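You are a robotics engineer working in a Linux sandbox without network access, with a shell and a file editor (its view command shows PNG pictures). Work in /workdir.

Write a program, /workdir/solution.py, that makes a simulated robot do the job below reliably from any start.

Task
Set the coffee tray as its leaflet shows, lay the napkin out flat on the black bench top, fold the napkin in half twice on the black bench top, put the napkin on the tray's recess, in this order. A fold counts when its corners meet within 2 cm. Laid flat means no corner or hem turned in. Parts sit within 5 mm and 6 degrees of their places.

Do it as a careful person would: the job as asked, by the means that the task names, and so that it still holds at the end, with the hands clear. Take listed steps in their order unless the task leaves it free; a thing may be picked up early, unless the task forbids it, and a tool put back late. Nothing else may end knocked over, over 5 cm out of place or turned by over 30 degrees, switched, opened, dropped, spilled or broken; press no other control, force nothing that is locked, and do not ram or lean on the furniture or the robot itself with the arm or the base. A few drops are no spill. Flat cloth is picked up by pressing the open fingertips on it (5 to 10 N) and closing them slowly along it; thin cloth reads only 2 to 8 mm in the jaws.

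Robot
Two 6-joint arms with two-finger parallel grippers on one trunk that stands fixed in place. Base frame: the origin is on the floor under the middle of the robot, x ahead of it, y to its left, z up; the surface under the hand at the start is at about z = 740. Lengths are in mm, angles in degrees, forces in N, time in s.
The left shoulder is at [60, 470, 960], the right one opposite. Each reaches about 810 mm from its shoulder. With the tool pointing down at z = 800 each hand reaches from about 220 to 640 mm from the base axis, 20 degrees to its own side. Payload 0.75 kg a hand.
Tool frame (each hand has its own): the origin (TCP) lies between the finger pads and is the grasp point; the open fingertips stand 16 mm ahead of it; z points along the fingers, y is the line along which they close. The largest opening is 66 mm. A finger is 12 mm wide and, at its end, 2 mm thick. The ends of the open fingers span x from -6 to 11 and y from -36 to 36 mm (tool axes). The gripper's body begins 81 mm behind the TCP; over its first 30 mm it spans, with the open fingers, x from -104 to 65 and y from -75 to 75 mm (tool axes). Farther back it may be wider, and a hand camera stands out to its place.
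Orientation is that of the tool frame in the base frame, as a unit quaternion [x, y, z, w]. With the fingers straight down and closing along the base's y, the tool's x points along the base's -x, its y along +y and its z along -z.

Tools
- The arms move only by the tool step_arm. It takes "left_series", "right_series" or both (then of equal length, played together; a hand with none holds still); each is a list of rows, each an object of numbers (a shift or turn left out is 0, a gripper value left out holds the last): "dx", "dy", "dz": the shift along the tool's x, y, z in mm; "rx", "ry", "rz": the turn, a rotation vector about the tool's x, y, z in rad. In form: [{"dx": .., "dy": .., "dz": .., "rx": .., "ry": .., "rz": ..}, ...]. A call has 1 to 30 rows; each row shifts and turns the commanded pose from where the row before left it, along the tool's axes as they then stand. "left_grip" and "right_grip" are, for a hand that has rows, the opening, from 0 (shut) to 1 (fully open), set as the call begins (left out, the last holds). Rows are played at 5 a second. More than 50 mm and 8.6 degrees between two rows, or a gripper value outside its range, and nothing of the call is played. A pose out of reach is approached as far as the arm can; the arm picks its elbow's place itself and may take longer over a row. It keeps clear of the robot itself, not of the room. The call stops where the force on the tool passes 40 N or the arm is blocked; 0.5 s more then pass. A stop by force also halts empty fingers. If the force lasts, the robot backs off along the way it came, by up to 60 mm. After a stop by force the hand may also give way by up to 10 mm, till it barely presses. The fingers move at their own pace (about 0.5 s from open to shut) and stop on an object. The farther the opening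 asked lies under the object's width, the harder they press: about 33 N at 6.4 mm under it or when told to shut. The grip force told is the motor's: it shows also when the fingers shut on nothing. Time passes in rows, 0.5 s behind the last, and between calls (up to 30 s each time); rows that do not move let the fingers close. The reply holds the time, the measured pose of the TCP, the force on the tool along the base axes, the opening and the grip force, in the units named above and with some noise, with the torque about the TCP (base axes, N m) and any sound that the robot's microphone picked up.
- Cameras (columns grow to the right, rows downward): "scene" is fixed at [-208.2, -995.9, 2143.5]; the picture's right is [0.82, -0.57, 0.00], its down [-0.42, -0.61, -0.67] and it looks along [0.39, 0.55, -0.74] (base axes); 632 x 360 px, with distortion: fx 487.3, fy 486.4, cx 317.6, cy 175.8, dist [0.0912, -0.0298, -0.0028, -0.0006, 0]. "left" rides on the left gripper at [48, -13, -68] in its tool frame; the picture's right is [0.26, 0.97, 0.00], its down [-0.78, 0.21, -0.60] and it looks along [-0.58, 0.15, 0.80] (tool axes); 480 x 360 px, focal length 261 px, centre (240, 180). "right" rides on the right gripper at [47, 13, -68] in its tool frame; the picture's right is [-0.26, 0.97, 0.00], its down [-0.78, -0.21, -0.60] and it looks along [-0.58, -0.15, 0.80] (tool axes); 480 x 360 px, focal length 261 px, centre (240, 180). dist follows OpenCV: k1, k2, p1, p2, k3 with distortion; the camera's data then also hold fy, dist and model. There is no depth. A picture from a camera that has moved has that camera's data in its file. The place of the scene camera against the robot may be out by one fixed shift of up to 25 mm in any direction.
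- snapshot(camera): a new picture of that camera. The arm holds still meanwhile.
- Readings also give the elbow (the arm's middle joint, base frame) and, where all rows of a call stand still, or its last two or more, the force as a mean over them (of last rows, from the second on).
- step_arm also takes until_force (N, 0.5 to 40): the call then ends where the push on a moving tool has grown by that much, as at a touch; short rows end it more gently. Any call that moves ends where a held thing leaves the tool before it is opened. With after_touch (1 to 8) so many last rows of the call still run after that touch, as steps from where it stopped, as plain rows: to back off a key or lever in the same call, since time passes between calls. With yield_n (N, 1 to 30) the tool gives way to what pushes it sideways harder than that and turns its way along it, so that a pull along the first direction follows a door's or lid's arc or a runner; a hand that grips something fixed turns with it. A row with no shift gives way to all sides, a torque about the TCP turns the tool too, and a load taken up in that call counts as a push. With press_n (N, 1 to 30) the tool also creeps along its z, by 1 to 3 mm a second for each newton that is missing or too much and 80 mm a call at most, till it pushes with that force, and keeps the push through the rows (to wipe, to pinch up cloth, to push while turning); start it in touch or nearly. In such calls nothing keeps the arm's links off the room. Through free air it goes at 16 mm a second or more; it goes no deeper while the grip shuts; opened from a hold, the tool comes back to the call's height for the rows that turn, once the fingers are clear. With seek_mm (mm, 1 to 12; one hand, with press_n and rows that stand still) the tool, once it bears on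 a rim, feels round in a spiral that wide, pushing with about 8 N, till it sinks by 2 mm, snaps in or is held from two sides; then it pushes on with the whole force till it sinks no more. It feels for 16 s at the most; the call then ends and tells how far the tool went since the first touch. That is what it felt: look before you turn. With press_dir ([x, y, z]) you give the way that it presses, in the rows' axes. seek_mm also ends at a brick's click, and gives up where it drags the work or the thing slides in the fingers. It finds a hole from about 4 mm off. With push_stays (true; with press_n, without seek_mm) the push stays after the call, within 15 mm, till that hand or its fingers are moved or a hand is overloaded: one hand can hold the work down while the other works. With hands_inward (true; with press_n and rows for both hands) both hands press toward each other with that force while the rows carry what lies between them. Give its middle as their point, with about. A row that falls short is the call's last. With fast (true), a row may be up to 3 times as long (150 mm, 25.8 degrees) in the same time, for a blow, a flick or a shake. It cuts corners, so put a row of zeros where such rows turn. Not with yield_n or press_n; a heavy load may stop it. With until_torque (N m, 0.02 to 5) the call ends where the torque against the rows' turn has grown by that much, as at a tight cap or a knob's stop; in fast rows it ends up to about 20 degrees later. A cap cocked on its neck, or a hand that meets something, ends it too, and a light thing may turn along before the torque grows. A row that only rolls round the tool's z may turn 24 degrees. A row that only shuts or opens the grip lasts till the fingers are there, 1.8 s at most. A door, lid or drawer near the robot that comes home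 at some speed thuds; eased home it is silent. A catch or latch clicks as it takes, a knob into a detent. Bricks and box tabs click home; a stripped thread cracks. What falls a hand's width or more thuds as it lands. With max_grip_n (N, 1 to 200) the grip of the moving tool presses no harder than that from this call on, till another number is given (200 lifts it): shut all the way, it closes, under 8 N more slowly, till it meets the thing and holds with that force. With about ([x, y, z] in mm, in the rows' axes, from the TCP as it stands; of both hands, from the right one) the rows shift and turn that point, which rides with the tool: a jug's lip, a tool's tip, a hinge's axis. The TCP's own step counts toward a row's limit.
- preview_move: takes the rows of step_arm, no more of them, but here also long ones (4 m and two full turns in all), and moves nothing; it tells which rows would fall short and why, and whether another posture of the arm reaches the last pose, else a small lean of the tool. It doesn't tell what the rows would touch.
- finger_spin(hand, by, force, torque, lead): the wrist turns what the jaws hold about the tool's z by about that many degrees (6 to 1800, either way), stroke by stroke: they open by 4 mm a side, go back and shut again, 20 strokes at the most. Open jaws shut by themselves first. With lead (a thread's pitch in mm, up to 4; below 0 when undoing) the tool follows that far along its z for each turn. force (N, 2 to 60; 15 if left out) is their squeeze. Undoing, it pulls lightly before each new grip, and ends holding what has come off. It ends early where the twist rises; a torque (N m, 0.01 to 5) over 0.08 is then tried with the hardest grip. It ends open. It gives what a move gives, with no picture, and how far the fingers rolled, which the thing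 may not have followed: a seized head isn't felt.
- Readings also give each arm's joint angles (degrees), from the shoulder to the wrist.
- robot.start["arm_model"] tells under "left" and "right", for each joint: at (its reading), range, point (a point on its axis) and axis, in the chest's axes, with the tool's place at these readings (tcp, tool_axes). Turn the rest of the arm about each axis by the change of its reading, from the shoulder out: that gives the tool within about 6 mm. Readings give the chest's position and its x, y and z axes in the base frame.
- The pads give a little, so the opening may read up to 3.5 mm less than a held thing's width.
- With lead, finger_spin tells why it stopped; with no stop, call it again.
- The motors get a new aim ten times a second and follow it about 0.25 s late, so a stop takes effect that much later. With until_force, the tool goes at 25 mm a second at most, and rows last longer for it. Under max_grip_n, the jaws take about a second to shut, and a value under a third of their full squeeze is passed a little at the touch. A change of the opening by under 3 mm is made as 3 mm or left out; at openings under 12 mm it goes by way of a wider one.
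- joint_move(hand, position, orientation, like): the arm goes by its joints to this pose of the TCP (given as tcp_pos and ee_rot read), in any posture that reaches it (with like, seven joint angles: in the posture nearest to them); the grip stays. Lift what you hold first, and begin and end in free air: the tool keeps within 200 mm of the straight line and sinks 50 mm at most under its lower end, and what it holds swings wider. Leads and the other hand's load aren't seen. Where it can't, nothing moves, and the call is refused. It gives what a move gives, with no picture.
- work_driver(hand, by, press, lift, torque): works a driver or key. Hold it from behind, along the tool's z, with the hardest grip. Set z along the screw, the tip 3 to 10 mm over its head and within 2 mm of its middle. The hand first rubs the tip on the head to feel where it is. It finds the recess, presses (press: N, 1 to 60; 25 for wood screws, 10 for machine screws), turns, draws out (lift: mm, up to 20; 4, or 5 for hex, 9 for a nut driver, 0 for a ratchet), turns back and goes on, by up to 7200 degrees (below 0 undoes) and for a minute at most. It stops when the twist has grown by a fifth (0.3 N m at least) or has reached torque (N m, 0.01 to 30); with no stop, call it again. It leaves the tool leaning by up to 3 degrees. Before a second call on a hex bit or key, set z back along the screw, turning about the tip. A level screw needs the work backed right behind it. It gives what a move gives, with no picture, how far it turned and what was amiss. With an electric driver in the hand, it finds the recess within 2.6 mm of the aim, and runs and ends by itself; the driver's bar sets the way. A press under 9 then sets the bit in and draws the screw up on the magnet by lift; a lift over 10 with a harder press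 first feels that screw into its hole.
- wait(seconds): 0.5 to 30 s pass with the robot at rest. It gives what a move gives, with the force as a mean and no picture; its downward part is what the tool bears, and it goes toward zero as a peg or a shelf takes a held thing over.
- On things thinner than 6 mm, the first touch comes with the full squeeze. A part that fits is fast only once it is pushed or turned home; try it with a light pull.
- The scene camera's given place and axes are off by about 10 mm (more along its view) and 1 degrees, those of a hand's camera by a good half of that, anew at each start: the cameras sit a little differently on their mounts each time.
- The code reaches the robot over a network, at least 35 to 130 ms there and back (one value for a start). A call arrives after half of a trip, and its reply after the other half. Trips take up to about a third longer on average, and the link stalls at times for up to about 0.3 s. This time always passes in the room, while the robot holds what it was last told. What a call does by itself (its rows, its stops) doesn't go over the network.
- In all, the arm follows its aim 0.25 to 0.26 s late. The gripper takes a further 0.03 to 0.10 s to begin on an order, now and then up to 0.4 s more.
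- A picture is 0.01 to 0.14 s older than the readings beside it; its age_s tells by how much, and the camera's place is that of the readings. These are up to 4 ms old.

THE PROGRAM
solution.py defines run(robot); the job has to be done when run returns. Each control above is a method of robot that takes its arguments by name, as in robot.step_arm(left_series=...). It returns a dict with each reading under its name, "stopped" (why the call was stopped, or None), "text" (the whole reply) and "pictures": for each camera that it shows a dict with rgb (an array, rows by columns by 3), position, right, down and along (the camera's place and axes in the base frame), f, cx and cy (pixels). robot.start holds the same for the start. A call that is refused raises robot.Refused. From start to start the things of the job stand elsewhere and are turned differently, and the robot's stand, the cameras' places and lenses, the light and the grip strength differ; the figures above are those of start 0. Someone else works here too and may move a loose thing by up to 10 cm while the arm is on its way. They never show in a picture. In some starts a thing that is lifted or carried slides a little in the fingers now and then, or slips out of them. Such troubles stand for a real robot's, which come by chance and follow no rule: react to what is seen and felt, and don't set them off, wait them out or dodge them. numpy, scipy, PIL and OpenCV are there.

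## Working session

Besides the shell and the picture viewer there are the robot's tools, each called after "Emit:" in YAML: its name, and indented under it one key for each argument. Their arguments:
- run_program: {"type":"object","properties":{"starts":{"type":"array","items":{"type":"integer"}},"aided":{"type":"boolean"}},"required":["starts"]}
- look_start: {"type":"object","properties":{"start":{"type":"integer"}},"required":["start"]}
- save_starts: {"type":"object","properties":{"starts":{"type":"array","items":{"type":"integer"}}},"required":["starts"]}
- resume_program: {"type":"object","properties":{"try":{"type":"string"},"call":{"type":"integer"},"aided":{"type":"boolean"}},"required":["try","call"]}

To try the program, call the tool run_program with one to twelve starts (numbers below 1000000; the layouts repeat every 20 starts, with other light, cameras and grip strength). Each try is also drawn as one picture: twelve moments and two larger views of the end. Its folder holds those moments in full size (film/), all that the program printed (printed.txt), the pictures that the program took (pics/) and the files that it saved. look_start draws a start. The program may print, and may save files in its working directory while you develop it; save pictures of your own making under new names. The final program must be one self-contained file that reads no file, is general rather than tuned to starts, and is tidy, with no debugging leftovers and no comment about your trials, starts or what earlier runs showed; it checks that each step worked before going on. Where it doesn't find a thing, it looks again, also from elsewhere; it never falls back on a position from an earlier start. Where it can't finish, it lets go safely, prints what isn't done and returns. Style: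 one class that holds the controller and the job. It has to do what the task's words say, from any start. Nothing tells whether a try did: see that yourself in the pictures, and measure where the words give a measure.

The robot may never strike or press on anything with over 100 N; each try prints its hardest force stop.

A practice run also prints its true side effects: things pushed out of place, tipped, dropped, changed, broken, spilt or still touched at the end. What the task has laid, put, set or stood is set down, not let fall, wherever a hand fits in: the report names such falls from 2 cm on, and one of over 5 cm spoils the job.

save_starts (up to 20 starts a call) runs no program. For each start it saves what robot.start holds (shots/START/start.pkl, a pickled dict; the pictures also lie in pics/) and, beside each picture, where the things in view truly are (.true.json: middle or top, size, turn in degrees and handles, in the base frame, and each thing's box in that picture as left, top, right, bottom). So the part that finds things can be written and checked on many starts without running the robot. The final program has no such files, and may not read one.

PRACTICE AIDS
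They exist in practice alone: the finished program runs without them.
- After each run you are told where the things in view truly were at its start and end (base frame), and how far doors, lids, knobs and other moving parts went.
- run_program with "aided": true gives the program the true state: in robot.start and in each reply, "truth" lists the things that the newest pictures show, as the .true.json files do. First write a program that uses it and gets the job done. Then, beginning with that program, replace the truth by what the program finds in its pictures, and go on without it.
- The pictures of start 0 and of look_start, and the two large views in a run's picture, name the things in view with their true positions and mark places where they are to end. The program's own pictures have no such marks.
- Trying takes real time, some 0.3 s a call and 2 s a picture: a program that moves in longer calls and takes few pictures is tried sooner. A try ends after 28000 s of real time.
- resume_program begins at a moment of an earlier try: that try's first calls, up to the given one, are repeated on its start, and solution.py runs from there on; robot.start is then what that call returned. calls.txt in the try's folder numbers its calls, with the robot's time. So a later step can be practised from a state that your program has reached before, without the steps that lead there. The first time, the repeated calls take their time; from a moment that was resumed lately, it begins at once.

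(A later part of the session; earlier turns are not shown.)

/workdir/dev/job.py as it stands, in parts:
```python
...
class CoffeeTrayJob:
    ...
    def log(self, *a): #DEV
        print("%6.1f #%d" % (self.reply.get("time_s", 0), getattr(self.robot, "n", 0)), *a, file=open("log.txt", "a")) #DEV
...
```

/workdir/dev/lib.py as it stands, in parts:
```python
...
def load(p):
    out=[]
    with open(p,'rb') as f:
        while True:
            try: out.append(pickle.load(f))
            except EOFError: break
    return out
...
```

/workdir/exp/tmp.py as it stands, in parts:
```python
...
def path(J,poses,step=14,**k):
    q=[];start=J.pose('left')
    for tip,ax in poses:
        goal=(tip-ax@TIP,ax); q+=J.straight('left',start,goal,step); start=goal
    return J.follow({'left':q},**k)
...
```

```bash
cd /workdir; nproc; for d in runs/11[0-6]_start*; do echo $d $(wc -l < $d/calls.txt) $(tail -1 $d/calls.txt | cut -c1-40) $(stat -c %y $d/log.txt | cut -c12-19) $(stat -c %y $d/film.png | cut -c12-19); done; grep -n "EDGE\|on_bench(\|bench_place(" src/60_cloth.py | grep -v DEV; cat > /tmp/tr.py <<'E'
import sys; sys.path.insert(0,'/workdir/dev')
from lib import load
L=load('/workdir/runs/116_start48/log.pkl'); n=0; last=None
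for name,kw,r in L:
    if name=='note': continue
    n+=name!='start'
    for t in r.get('truth') or []:
        if t['name']=='oak coffee tray':
            c=([round(x) for x in t['centre']],round(t['yaw']))
            if c!=last: print(n,name,c); last=c
E
python3 /tmp/tr.py; sed -n 93,107p runs/116_start48/calls.txt | cut -c1-100
```

```text
2
runs/110_start2 223 223 407.2 s snapshot 14:54:15 00:00:00
runs/111_start3 147 147 239.9 s snapshot 15:06:08 00:00:00
runs/112_start0 335 335 636.2 s step_arm 15:39:29 00:00:00
runs/112_start1 203 203 408.3 s step_arm 15:32:55 00:00:00
runs/112_start10 253 253 475.6 s step_arm 15:35:45 00:00:00
runs/112_start11 209 209 394.8 s step_arm 15:33:06 00:00:00
runs/112_start13 523 523 875.3 s step_arm 15:34:37 00:00:00
runs/112_start2 234 234 458.5 s step_arm 15:37:27 00:00:00
runs/112_start3 226 226 414.1 s step_arm 15:30:29 00:00:00
runs/112_start4 190 190 358.0 s step_arm 15:28:48 00:00:00
runs/112_start5 192 192 381.9 s step_arm 15:33:51 00:00:00
runs/112_start6 188 188 369.1 s step_arm 15:28:48 00:00:00
runs/112_start7 355 355 657.9 s step_arm 15:39:40 00:00:00
runs/112_start9 211 211 424.6 s step_arm 15:34:38 00:00:00
runs/113_start2 236 236 416.8 s snapshot 15:52:03 00:00:00
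runs/114_start1 414 414 749.9 s step_arm 16:20:22 00:00:00
runs/114_start13 469 469 971.4 s step_arm 16:32:37 00:00:00
runs/114_start14 648 648 1211.3 s step_arm 16:25:58 00:00:00
runs/114_start15 607 607 1163.4 s step_arm 16:27:25 00:00:00
runs/114_start16 755 755 1500.3 s step_arm 16:34:42 00:00:00
runs/114_start17 635 635 1271.1 s step_arm 16:29:45 00:00:00
runs/114_start19 660 660 1225.0 s step_arm 16:28:31 00:00:00
runs/114_start2 544 544 1017.5 s step_arm 16:29:05 00:00:00
runs/114_start3 490 490 910.2 s step_arm 16:26:42 00:00:00
runs/114_start5 484 484 928.3 s step_arm 16:25:42 00:00:00
runs/114_start7 506 506 926.4 s step_arm 16:24:30 00:00:00
runs/114_start9 468 468 930.5 s step_arm 16:29:37 00:00:00
runs/115_start0 122 122 240.3 s step_arm 16:51:30 00:00:00
runs/115_start1 104 104 195.4 s step_arm 16:49:43 00:00:00
runs/115_start10 182 182 346.9 s step_arm 16:54:52 00:00:00
runs/115_start11 179 179 346.4 s step_arm 16:54:04 00:00:00
runs/115_start12 104 104 196.6 s step_arm 16:49:52 00:00:00
runs/115_start2 114 114 220.3 s step_arm 16:51:08 00:00:00
runs/115_start3 129 129 231.7 s step_arm 16:50:37 00:00:00
runs/115_start4 182 182 358.0 s step_arm 16:54:04 00:00:00
runs/115_start5 177 177 325.2 s step_arm 16:51:59 00:00:00
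runs/115_start6 170 170 354.2 s step_arm 16:55:46 00:00:00
runs/115_start7 192 192 362.5 s step_arm 16:53:58 00:00:00
runs/115_start9 135 135 263.6 s step_arm 16:51:08 00:00:00
runs/116_start40 1052 1052 2057.8 s step_arm 18:12:38 00:00:00
runs/116_start42 957 957 1775.2 s step_arm 18:01:10 00:00:00
runs/116_start46 562 562 1047.8 s step_arm 17:37:53 00:00:00
runs/116_start48 386 386 742.3 s step_arm 17:22:14 00:00:00
runs/116_start51 444 444 856.5 s step_arm 17:29:19 00:00:00
runs/116_start53 827 827 1632.5 s step_arm 17:58:50 00:00:00
runs/116_start54 959 959 1709.1 s step_arm 17:55:30 00:00:00
runs/116_start55 503 503 921.1 s step_arm 17:35:03 00:00:00
runs/116_start56 987 987 1759.7 s step_arm 17:57:59 00:00:00
runs/116_start57 418 418 803.9 s step_arm 17:28:20 00:00:00
runs/116_start58 734 734 1370.2 s step_arm 17:52:44 00:00:00
runs/116_start59 474 474 861.3 s step_arm 17:30:25 00:00:00
148:            way = [(self.on_bench(130, 140, 380), -135.0), (self.on_bench(290, 310, 8), -135.0)]
150:            way = [(self.on_bench(*self.home(), z) + run * direction(30), 30.0) for run, z in ((self.farthest(30), 330), (0, 8))]
0 start ([460, -72, 749], -90)
104 step_arm ([464, -51, 749], -85)
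106 step_arm ([464, -50, 749], -85)
107 step_arm ([464, -47, 749], -84)
109 step_arm ([463, -43, 749], -83)
116 step_arm ([463, -42, 749], -83)
200 step_arm ([461, -38, 749], -82)
201 step_arm ([461, -37, 749], -82)
202 step_arm ([452, -25, 749], -79)
249 step_arm ([441, -12, 749], -76)
93 184.8 s step_arm
94 184.9 s snapshot
95 189.9 s step_arm
96 191.5 s step_arm
97 191.6 s snapshot
98 193.6 s step_arm
99 195.0 s step_arm
100 196.8 s step_arm
101 198.2 s step_arm
102 199.4 s step_arm
103 200.2 s step_arm
104 205.0 s step_arm
105 205.1 s snapshot
106 206.7 s step_arm
107 208.1 s step_arm
```

```bash
cd /workdir; cat src/60_cloth.py | grep -v "#DEV"
```

```text
    # ---------------------------------------------------------------- handling cloth

    def tip(self, hand):
        position, axes = self.pose(hand)
        return position + axes @ TIP

    def leaning(self, hand, tip, heading):
        """Tool pose with the fingertips at `tip`, or short of it and higher, leaning no more than reach and hold ask for."""
        outward, slant = bearing(tip - self.shoulder(hand)), 28 * (hand == "right" and self.caught)
        roll, in_recess = np.clip(outward - heading, -162, 162), np.all(np.abs(self.to_tray(tip)[:2]) < TRAY_HALF)
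        for short in np.arange(0.0, 300.0, 5.0):
            near, steepest = tip - short * direction(outward) + min(short, 40) * UP, np.inf
            for lean in np.arange(20.0, 95.0, 3.0) if short else sorted(np.arange(-40.0, 95.0), key=lambda a: abs(a - slant)):
                axes = tool_axes(outward, lean) @ turn("z", roll)
                q = self.joints_for(hand, near - axes @ TIP, axes)
                if lean < steepest and q[1] < JOINT_HIGH[1] - 3 and 32 < q[2] < 150 and abs(q[3]) < 90 and 16 < q[4] < 112:
                    if lean < 20 or self.clearance(near - axes @ TIP, axes, 0, (), in_recess and not short) > 4:
                        return near - axes @ TIP, axes
                    steepest = lean
        return tip - axes @ TIP, axes

    def steady(self, paths):
        """Smooths joint paths over a hanging cloth's period, so that they do not set it swinging."""
        weights = np.convolve(np.full(5, 0.2), np.full(4, 0.25))
        padded = {hand: np.array([self.joints(hand)] * 7 + path + path[-1:] * 7) for hand, path in paths.items()}
        return {hand: list(np.stack([np.convolve(q, weights, "valid") for q in path.T], 1)) for hand, path in padded.items()}

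    def convey(self, paths, shape=dict, **options):
        """Follows joint paths, and goes on after a stop which only told that the cloth has crept in the fingers."""
        for _ in range(4):
            if self.follow(shape(paths), **options):
                return True
            if "left the tool" not in (self.reply["stopped"] or "") or not all(map(self.holds_cloth, paths)):
                break
            away = sum(length(path - self.joints(hand)) for hand, path in paths.items())
            passed = np.argmin(away + 0.5 * np.arange(len(away)))
            paths = {hand: path[passed:] for hand, path in paths.items()}
        return False

    def carry(self, ways, step=26.0, **options):
        """Leads one hand or both along waypoints, each a point and the bearing in which the held cloth leaves it."""
        marks = {}
        for hand, way in ways.items():
            rows = [np.r_[self.tip(hand), self.heading[hand]]]
            for point, inward in way:
                heading = rows[-1][3] + wrap(inward + self.twist[hand] - rows[-1][3])
                roll = heading - bearing(point - self.shoulder(hand))
                rows.append(np.r_[point, heading - 360 * np.sign(roll) * (abs(roll) > 205)])
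            marks[hand] = np.array(rows)
        moves = np.array([np.diff(m, axis=0) for m in marks.values()])
        counts = np.maximum(length(moves[..., :3]) / step, np.abs(moves[..., 3]) / 7.0).max(0)
        times = np.concatenate([k + np.arange(1, n + 1) / n for k, n in enumerate(np.ceil(counts + 1e-6))])
        paths = {}
        for hand, m in marks.items():
            samples = np.stack([np.interp(times, np.arange(len(m)), column) for column in m.T], 1)
            first = self.pose(hand)[1]
            rest = spin_vector(self.leaning(hand, m[0, :3], m[0, 3])[1].T @ first)
            paths[hand] = []
            for t, row in zip(times, samples):
                position, axes = self.leaning(hand, row[:3], row[3])
                tip, axes = position + axes @ TIP, axes @ spin(rest * max(0.0, 1 - t))
                paths[hand].append(self.joints_for(hand, tip - axes @ TIP, axes))
            self.heading[hand] = m[-1, 3]
        return self.convey(paths, self.steady, **options)

    def pinch_pose(self, hand, point, line, either_way=True):
        """Heading and tool orientation, with level jaws, that reach a point on the bench; nearly along `line`."""
        outward = bearing(point - self.shoulder(hand))
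        best = None
        for change, reverse in itertools.product(sorted(range(-90, 91, 6), key=abs), (0, 180)[:1 + either_way]):
            aside = wrap(line + change + reverse - outward)
            for tilt in sorted(range(-45, 52, 3), key=abs) if abs(aside) < 145 else ():
                axes, cost = tool_axes(outward + aside, tilt), abs(tilt) + 0.5 * abs(change) + 20 * (either_way and abs(aside) > 90)
                if best is not None and cost >= best[0]:
                    break
                at = point - axes @ TIP
                if (all(self.reaches(hand, at + z * UP, axes, 3) for z in (0, 30)) and self.room_beside(hand, at, axes) > 12
                        and self.clearance(at, axes, 46, (), point[2] > BENCH_Z + 3) > 5):
                    best = cost, outward + aside, axes
        return best and best[1:]

    def hover(self, hand, point, axes, gap, height=12.0):
        """Brings the fingertips down to just over a point on the bench."""
        at = point - axes @ TIP
        if length((self.tip(hand) - point)[:2]) > 60 or length(spin_vector(self.pose(hand)[1].T @ axes)) > 25:
            self.swing_to(hand, at + 50 * UP - 30 * axes[:, 2], axes, gap=gap)
        self.line_to(hand, at + (height + 14) * UP, axes, gap=gap)
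        self.line_to(hand, at + (height + 1) * UP, axes, step=8, rest=2)
        self.settle(hand, at + height * UP, axes, TIP, within=(2.0, max(1.0, height / 3), 1.0), tries=4)

    def touch_down(self, hand, point, axes, gap, force):
        """Presses the fingertips on a point of the cloth."""
        self.hover(hand, point, axes, gap)
        self.line_to(hand, point + 3 * UP - axes @ TIP, axes, step=5)
        return self.bear_down(hand, force, point[2] + 2)

    def slide(self, hand, shift, force=0.0, step=10.0, **options):
        """Moves the fingertips level by `shift`, bearing down with the given force."""
        start = self.pose(hand)
        path = self.straight(hand, start, (start[0] + shift, start[1]), step)
        return self.follow({hand: [q + self.give(hand, q, -force * UP) for q in path]}, **options)

    def press_on(self, hand, point, inward, gap, press, either_way=True):
        """Presses the open fingertips on the cloth, so that the pleat between them will run along the bearing `inward`."""
        pose = self.pinch_pose(hand, point, inward, either_way)
        if pose is not None:
            self.heading[hand], axes = pose
            self.twist[hand] = wrap(pose[0] - inward)
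            self.touch_down(hand, point, axes, gap, press)
        return pose is not None

    def gather(self, hands):
        """Closes the pressing fingertips slowly, then firmly; tells whether they hold a pleat."""
        for force in (7, 200):
            self.play({hand: [self.inverse(hand, *self.command[hand])] for hand in hands}, gap=0, max_grip_n=force)
        return all(0.9 < self.gap[hand] < 15 for hand in hands)

    def pinch(self, hand, point, inward, gap=36.0, press=6.0):
        return self.press_on(hand, point, inward, gap, press) and self.gather([hand])

    def holds_cloth(self, hand):
        return 0.15 < self.gap[hand] < 15

    def let_go(self, hand, gap=36.0):
        """Opens the fingers and draws them off the cloth."""
        self.set_gap(hand, gap)
        position, axes = self.pose(hand)
        self.line_to(hand, position + [0, 0, 50] - 30 * axes[:, 2])

    def ease_off(self, hands, gap=36.0, floor=BENCH_Z):
        """Lets go of cloth that lies down: the fingertips press as they open, which spreads their pleat again."""
        for hand in hands:
            self.bear_down(hand, 3.0, floor + 4)
            self.set_gap(hand, gap)
        for hand in hands:
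            position, axes = self.pose(hand)
            self.line_to(hand, position + 20 * UP - 5 * axes[:, 2], step=8)
            self.line_to(hand, position + 35 * UP - 60 * axes[:, 2])

    def trail(self, hand):
        """Lays the napkin, which hangs from one hand, down along the free bench."""
        self.set_gap(OTHER[hand], OPENING)
        self.use(hand)
        if hand == "left":
            way = [(self.on_bench(130, 140, 380), -135.0), (self.on_bench(290, 310, 8), -135.0)]
        else:
            way = [(self.on_bench(*self.home(), z) + run * direction(30), 30.0) for run, z in ((self.farthest(30), 330), (0, 8))]
        self.carry({hand: way}, rest=1)

    def put_down(self, hands=("left", "right")):
        """Sets down what these hands still hold of the napkin; the right hand then goes out of the way."""
        for _ in range(2):
            holding = [hand for hand in SIDE if self.holds_cloth(hand)]
            if any(self.tip(hand)[2] > BENCH_Z + 45 for hand in holding if hand in hands):
                if len(holding) == 2:
                    self.lay_down(1, length(self.tip("left") - self.tip("right")) - 5)
                else:
                    self.trail(holding[0])
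        for hand in hands:
            if self.gap[hand] < 20:
                if self.holds_cloth(hand) and self.tip(hand)[2] < BENCH_Z + 20:
                    self.ease_off([hand])
                else:
                    self.let_go(hand)
        if "right" in hands:
            self.caught = False
            self.park("right")

    def drag(self, point, shift, skim=0.0, hand="left"):
        """Draws the napkin along by the shut fingertips, which first skim up to `point` over it."""
        way = unit(shift)
        poses = [self.pinch_pose(hand, place, bearing(way)) for place in (point - skim * way, point + shift)]
        if None in poses:
            return False
        self.heading[hand], axes = max(poses, key=lambda pose: pose[1][2, 2])
        self.hover(hand, point - skim * way, axes, 0, 4.0 if skim else 12.0)
        self.line_to(hand, point + 3 * UP - axes @ TIP, axes, step=10, rest=1)
        self.bear_down(hand, 4.0, point[2] + 2)
        self.slide(hand, shift, 4.0, rest=1)
        self.line_to(hand, self.pose(hand)[0] + 45 * UP)
        return True

    def shift_napkin(self, outline, shift, veer=0.0, hand="left", floor=BENCH_Z):
        """Draws the napkin along by the edge that leads, so far beside its middle that it turns by about `veer`."""
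        way, offsets = unit(shift), outline.points - outline.middle
        inertia = 0.146 * outline.share * NAPKIN ** 2
        lever = np.clip(np.radians(veer) * inertia / length(shift), -100, 100)
        aside = np.where(offsets @ way > 0, np.abs(np.cross(offsets, way)[:, 2] - lever), np.inf)
        offset = offsets[aside.argmin()]
        offset = offset - 22 * unit(offset)
        stroke = shift + lever * length(shift) / inertia * np.cross(UP, offset)
        return self.drag(at_height(outline.middle + offset, floor), stroke, hand=hand)

    def steer(self, hand, point, legs, gap=44):
        """Moves the napkin under the open fingertips, which press on it about `point`.

        Each leg gives where that point is to go, and how far the napkin is to have turned by then.
        """
        marks = np.array([[*place[:2], point[2], twist] for place, twist in [(point, 0.0), *legs]])
        rows = np.vstack([marks[:1], *[np.linspace(a, b, 3 + int(length((b - a)[:3]) / 12 + abs(b - a)[3] / 7))[1:] for a, b in zip(marks, marks[1:])]])
        facing = bearing(rows.mean(0)[:3] - self.shoulder(hand)) - (marks[:, 3].min() + marks[:, 3].max()) / 2
        for tilt, aside in itertools.product(sorted(range(-30, 45, 3), key=abs), (0, -25, 25, -50, 50)):
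            poses = [(row[:3] - axes @ TIP, axes) for row in rows for axes in [tool_axes(facing + aside + row[3], tilt)]]
            if all(self.reaches(hand, *pose, 3) for pose in poses) and all(self.clearance(*pose, gap, (), True) > 6 for pose in poses[::3] + poses[-1:]):
                self.touch_down(hand, point, poses[0][1], gap, 5.0)
                sunk = (self.tip(hand) - point)[2] * UP
                path = [self.joints_for(hand, position + sunk, axes) for position, axes in poses]
                self.follow({hand: [q + self.give(hand, q, -5.0 * UP) for q in path]}, rest=1)
                self.line_to(hand, self.pose(hand)[0] + 45 * UP)
                self.heading[hand] = facing + aside + marks[-1, 3]
                return True
        return False
```

```bash
cd /workdir; for s in 40 42 46 48 51 53 54 55 56 57 58 59; do echo -n "$s: "; grep -h "in hand" runs/116_start$s/log.txt | sed -E 's/.*in hand ([a-z]+).*true \[ *([-0-9.]+) +([-0-9.]+) +([-0-9.]+) *\].* t([0-9]+).*/\1 \4(t\5)/' | tr '\n' ' '; echo; done; cat > /tmp/tr.py <<'E'
import sys; sys.path.insert(0,'/workdir/dev')
from lib import load
import numpy as np
L=load('/workdir/runs/116_start48/log.pkl'); n=0
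for name,kw,r in L:
    if name=='note': continue
    n+=name!='start'
    if 96<n<118 or 82<n<90:
        print(n,name,r.get('right_tcp_pos'),r.get('right_ft_force'),r.get('right_finger_gap'),[(t['name'][-6:],np.round(t['centre']).astype(int).tolist(),t.get('foot_top_z')) for t in r.get('truth') or [] if any(k in t['name'] for k in('candle','glass'))])
E
python3 /tmp/tr.py; cat runs/116_start48/printed.txt | tail -5
```

```text
40: glass 0.5(t1) dish 0.6(t0) candle 0.1(t0) pumpkin -0.5(t0) pot -0.3(t0) lid -0.7(t1) jug -0.2(t0) saucer -1.(t1) cup -1.(t1) 
42: glass -0.7(t1) pumpkin -0.2(t1) dish -0.(t0) dish -0.5(t1) candle 0.(t1) pumpkin -0.2(t0) pot -0.7(t0) lid -0.3(t0) jug -0.4(t0) saucer -0.3(t0) cup -1.(t0) 
46: glass -0.5(t1) dish -0.5(t0) candle -1.2(t0) pumpkin -1.(t1) pot -0.9(t0) lid -0.4(t0) jug -1.2(t0) saucer -0.6(t0) cup -1.5(t1) 
48: glass 2.4(t1) dish -7.1(t3) candle -7.8(t2) pumpkin -0.7(t0) pumpkin -22.7(t51) pumpkin -12.1(t102) pumpkin -11.2(t102) pumpkin -10.6(t100) pumpkin -24.(t124) 
51: glass 0.1(t1) pumpkin -0.7(t0) dish -1.(t0) candle -0.8(t0) pumpkin -0.8(t1) pot -0.3(t1) lid -0.4(t0) jug -0.1(t0) saucer -0.8(t0) cup -0.5(t1) 
53: glass 0.3(t1) glass 0.(t1) dish 0.2(t1) dish -0.2(t0) candle 0.1(t0) candle -0.2(t0) candle -0.3(t1) pumpkin -0.9(t1) pot -0.2(t1) pot -0.5(t0) lid -0.1(t0) lid -0.2(t0) jug -0.5(t1) saucer -0.1(t0) cup -12.9(t3) cup -0.4(t0) 
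54: glass -0.8(t1) dish -0.1(t0) dish -0.4(t0) dish -0.3(t1) candle 0.1(t1) pumpkin -0.7(t1) pot -0.4(t1) lid -3.3(t5) jug -1.1(t1) saucer 0.1(t0) cup -10.2(t2) 
55: glass -0.5(t1) dish -0.7(t1) candle 0.9(t0) pumpkin -0.6(t2) pot 0.2(t0) lid -0.7(t1) jug -0.7(t0) saucer -0.3(t0) cup -0.4(t0) 
56: glass 5.(t1) dish -0.(t0) candle 0.6(t1) candle -4.4(t0) pumpkin -0.3(t0) pot -0.8(t1) lid 0.(t0) jug -0.6(t0) saucer -0.(t0) cup -0.8(t0) 
57: glass -0.8(t1) dish -0.9(t1) candle -0.4(t1) pumpkin -0.1(t1) pot -0.(t0) lid -0.2(t1) jug -0.8(t0) saucer -0.7(t0) cup -0.8(t0) 
58: glass -0.3(t0) dish -0.5(t1) candle -0.4(t1) pumpkin -0.3(t1) pot -0.1(t0) lid -0.5(t0) jug -0.5(t0) saucer -0.2(t0) cup -0.1(t0) 
59: glass -1.1(t2) dish -0.2(t0) candle -0.(t0) pumpkin -0.3(t0) pot -1.1(t0) lid -3.6(t4) jug -0.4(t0) saucer -0.9(t0) cup -1.2(t0) 
83 step_arm [517.0, -239.3, 762.1] [-2.9, -1.9, 3.7] 47.5 [(' glass', [591, 3, 784], [748.0, 820.0]), ('e dish', [518, -239, 746], [740.0, 752.0]), ('candle', [537, -301, 751], [740.0, 762.0])]
84 step_arm [587.2, -72.0, 790.9] [-14.1, -9.9, 1.9] 46.9 [(' glass', [591, 3, 784], [748.0, 820.0]), ('e dish', [589, -74, 768], [761.0, 776.0]), ('candle', [537, -301, 751], [740.0, 762.0])]
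85 snapshot None None None [(' glass', [591, 3, 784], [748.0, 820.0]), ('e dish', [589, -74, 768], [761.0, 776.0]), ('candle', [537, -301, 751], [740.0, 762.0])]
86 step_arm [586.8, -71.4, 781.4] [16.4, 12.0, -5.0] 47.0 [(' glass', [591, 3, 784], [748.0, 820.0]), ('e dish', [589, -73, 759], [750.0, 768.0]), ('candle', [537, -301, 751], [740.0, 762.0])]
87 step_arm [588.6, -69.9, 784.9] [10.2, 8.7, -4.9] 47.0 [(' glass', [591, 3, 784], [748.0, 820.0]), ('e dish', [591, -71, 763], [754.0, 771.0]), ('candle', [537, -301, 751], [740.0, 762.0])]
88 step_arm [589.4, -69.4, 776.7] [-10.7, -8.3, 3.4] 46.9 [(' glass', [591, 3, 784], [748.0, 820.0]), ('e dish', [592, -71, 754], [748.0, 761.0]), ('candle', [537, -301, 751], [740.0, 762.0])]
89 step_arm [589.1, -69.0, 773.6] [-8.0, -6.0, 1.5] 58.9 [(' glass', [591, 3, 784], [748.0, 820.0]), ('e dish', [592, -71, 754], [748.0, 760.0]), ('candle', [537, -301, 751], [740.0, 762.0])]
97 snapshot None None None [(' glass', [591, 3, 784], [748.0, 820.0]), ('e dish', [592, -71, 754], [748.0, 760.0]), ('candle', [537, -301, 751], [740.0, 762.0])]
98 step_arm [532.4, -300.6, 784.9] [-5.6, -2.1, 2.7] 51.1 [(' glass', [591, 3, 784], [748.0, 820.0]), ('e dish', [592, -71, 754], [748.0, 760.0]), ('candle', [537, -301, 751], [740.0, 762.0])]
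99 step_arm [535.9, -298.8, 786.0] [-2.9, -0.5, 2.8] 51.1 [(' glass', [591, 3, 784], [748.0, 820.0]), ('e dish', [592, -71, 754], [748.0, 760.0]), ('candle', [537, -301, 751], [740.0, 762.0])]
100 step_arm [535.6, -299.5, 770.4] [-1.3, -0.3, 2.3] 51.1 [(' glass', [591, 3, 784], [748.0, 820.0]), ('e dish', [592, -71, 754], [748.0, 760.0]), ('candle', [537, -301, 751], [740.0, 762.0])]
101 step_arm [534.6, -299.0, 768.6] [-0.4, 1.0, 2.9] 51.1 [(' glass', [591, 3, 784], [748.0, 820.0]), ('e dish', [592, -71, 754], [748.0, 760.0]), ('candle', [537, -301, 751], [740.0, 762.0])]
102 step_arm [534.3, -299.3, 767.8] [-1.0, -0.7, 3.2] 36.7 [(' glass', [591, 3, 784], [748.0, 820.0]), ('e dish', [592, -71, 754], [748.0, 760.0]), ('candle', [537, -301, 751], [740.0, 762.0])]
103 step_arm [534.4, -299.7, 767.7] [-3.2, -0.9, 4.2] 36.7 [(' glass', [591, 3, 784], [748.0, 820.0]), ('e dish', [592, -71, 754], [748.0, 760.0]), ('candle', [537, -301, 751], [740.0, 762.0])]
104 step_arm [593.3, -79.1, 796.1] [-13.7, -12.0, 1.9] 36.6 [(' glass', [589, 33, 784], [748.0, 820.0]), ('e dish', [598, -39, 756], [747.0, 765.0]), ('candle', [596, -81, 772], [761.0, 784.0])]
105 snapshot None None None [(' glass', [589, 33, 784], [748.0, 820.0]), ('e dish', [598, -39, 756], [747.0, 765.0]), ('candle', [596, -81, 772], [761.0, 784.0])]
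106 step_arm [594.9, -78.0, 791.9] [4.8, 1.2, 1.5] 36.6 [(' glass', [589, 35, 784], [748.0, 820.0]), ('e dish', [598, -37, 754], [748.0, 760.0]), ('candle', [598, -80, 768], [757.0, 779.0])]
107 step_arm [591.9, -74.3, 788.8] [11.1, 4.5, 2.3] 36.6 [(' glass', [588, 39, 784], [748.0, 820.0]), ('e dish', [597, -33, 754], [748.0, 760.0]), ('candle', [595, -76, 765], [754.0, 776.0])]
108 step_arm [590.9, -74.1, 788.8] [-4.9, -5.1, 0.6] 36.6 [(' glass', [588, 39, 784], [748.0, 820.0]), ('e dish', [596, -33, 754], [748.0, 760.0]), ('candle', [594, -76, 765], [754.0, 776.0])]
109 step_arm [585.2, -66.9, 788.8] [11.7, 6.2, 0.0] 36.6 [(' glass', [585, 46, 784], [748.0, 820.0]), ('e dish', [593, -26, 754], [748.0, 760.0]), ('candle', [588, -69, 765], [754.0, 776.0])]
110 step_arm [586.2, -67.2, 788.6] [-5.2, -4.2, -1.1] 36.6 [(' glass', [585, 46, 784], [748.0, 820.0]), ('e dish', [594, -26, 754], [748.0, 760.0]), ('candle', [589, -69, 765], [754.0, 776.0])]
111 step_arm [587.3, -67.6, 791.3] [-7.1, -6.5, -0.5] 36.6 [(' glass', [585, 46, 784], [748.0, 820.0]), ('e dish', [594, -26, 754], [748.0, 760.0]), ('candle', [590, -69, 768], [756.0, 779.0])]
112 step_arm [589.4, -70.1, 791.5] [0.7, 0.2, -1.1] 36.6 [(' glass', [585, 46, 784], [748.0, 820.0]), ('e dish', [594, -26, 754], [748.0, 760.0]), ('candle', [592, -71, 768], [757.0, 779.0])]
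113 step_arm [591.7, -68.0, 787.4] [-3.4, -1.7, 9.8] 36.6 [(' glass', [585, 46, 784], [748.0, 820.0]), ('e dish', [594, -26, 754], [748.0, 760.0]), ('candle', [594, -70, 765], [754.0, 776.0])]
114 step_arm [591.7, -67.9, 787.1] [-3.8, -3.0, 12.1] 36.6 [(' glass', [585, 46, 784], [748.0, 820.0]), ('e dish', [594, -26, 754], [748.0, 760.0]), ('candle', [594, -70, 765], [754.0, 776.0])]
115 step_arm [590.9, -68.6, 785.8] [4.8, 4.8, 13.1] 36.6 [(' glass', [585, 46, 784], [748.0, 820.0]), ('e dish', [594, -26, 754], [748.0, 760.0]), ('candle', [594, -70, 765], [754.0, 776.0])]
116 step_arm [590.8, -69.4, 784.5] [-10.7, -8.3, 9.1] 36.6 [(' glass', [585, 46, 784], [748.0, 820.0]), ('e dish', [596, -26, 754], [748.0, 760.0]), ('candle', [593, -71, 765], [754.0, 776.0])]
117 step_arm [590.0, -70.2, 780.1] [12.0, 7.1, -1.1] 47.6 [(' glass', [585, 46, 784], [748.0, 820.0]), ('e dish', [596, -26, 754], [748.0, 760.0]), ('candle', [593, -71, 765], [754.0, 776.0])]
```

View /workdir/runs/116_start48/pics/105_right.png

```text
The path /workdir/runs/116_start48/pics/105_right.png does not exist. Please provide a valid path.
```

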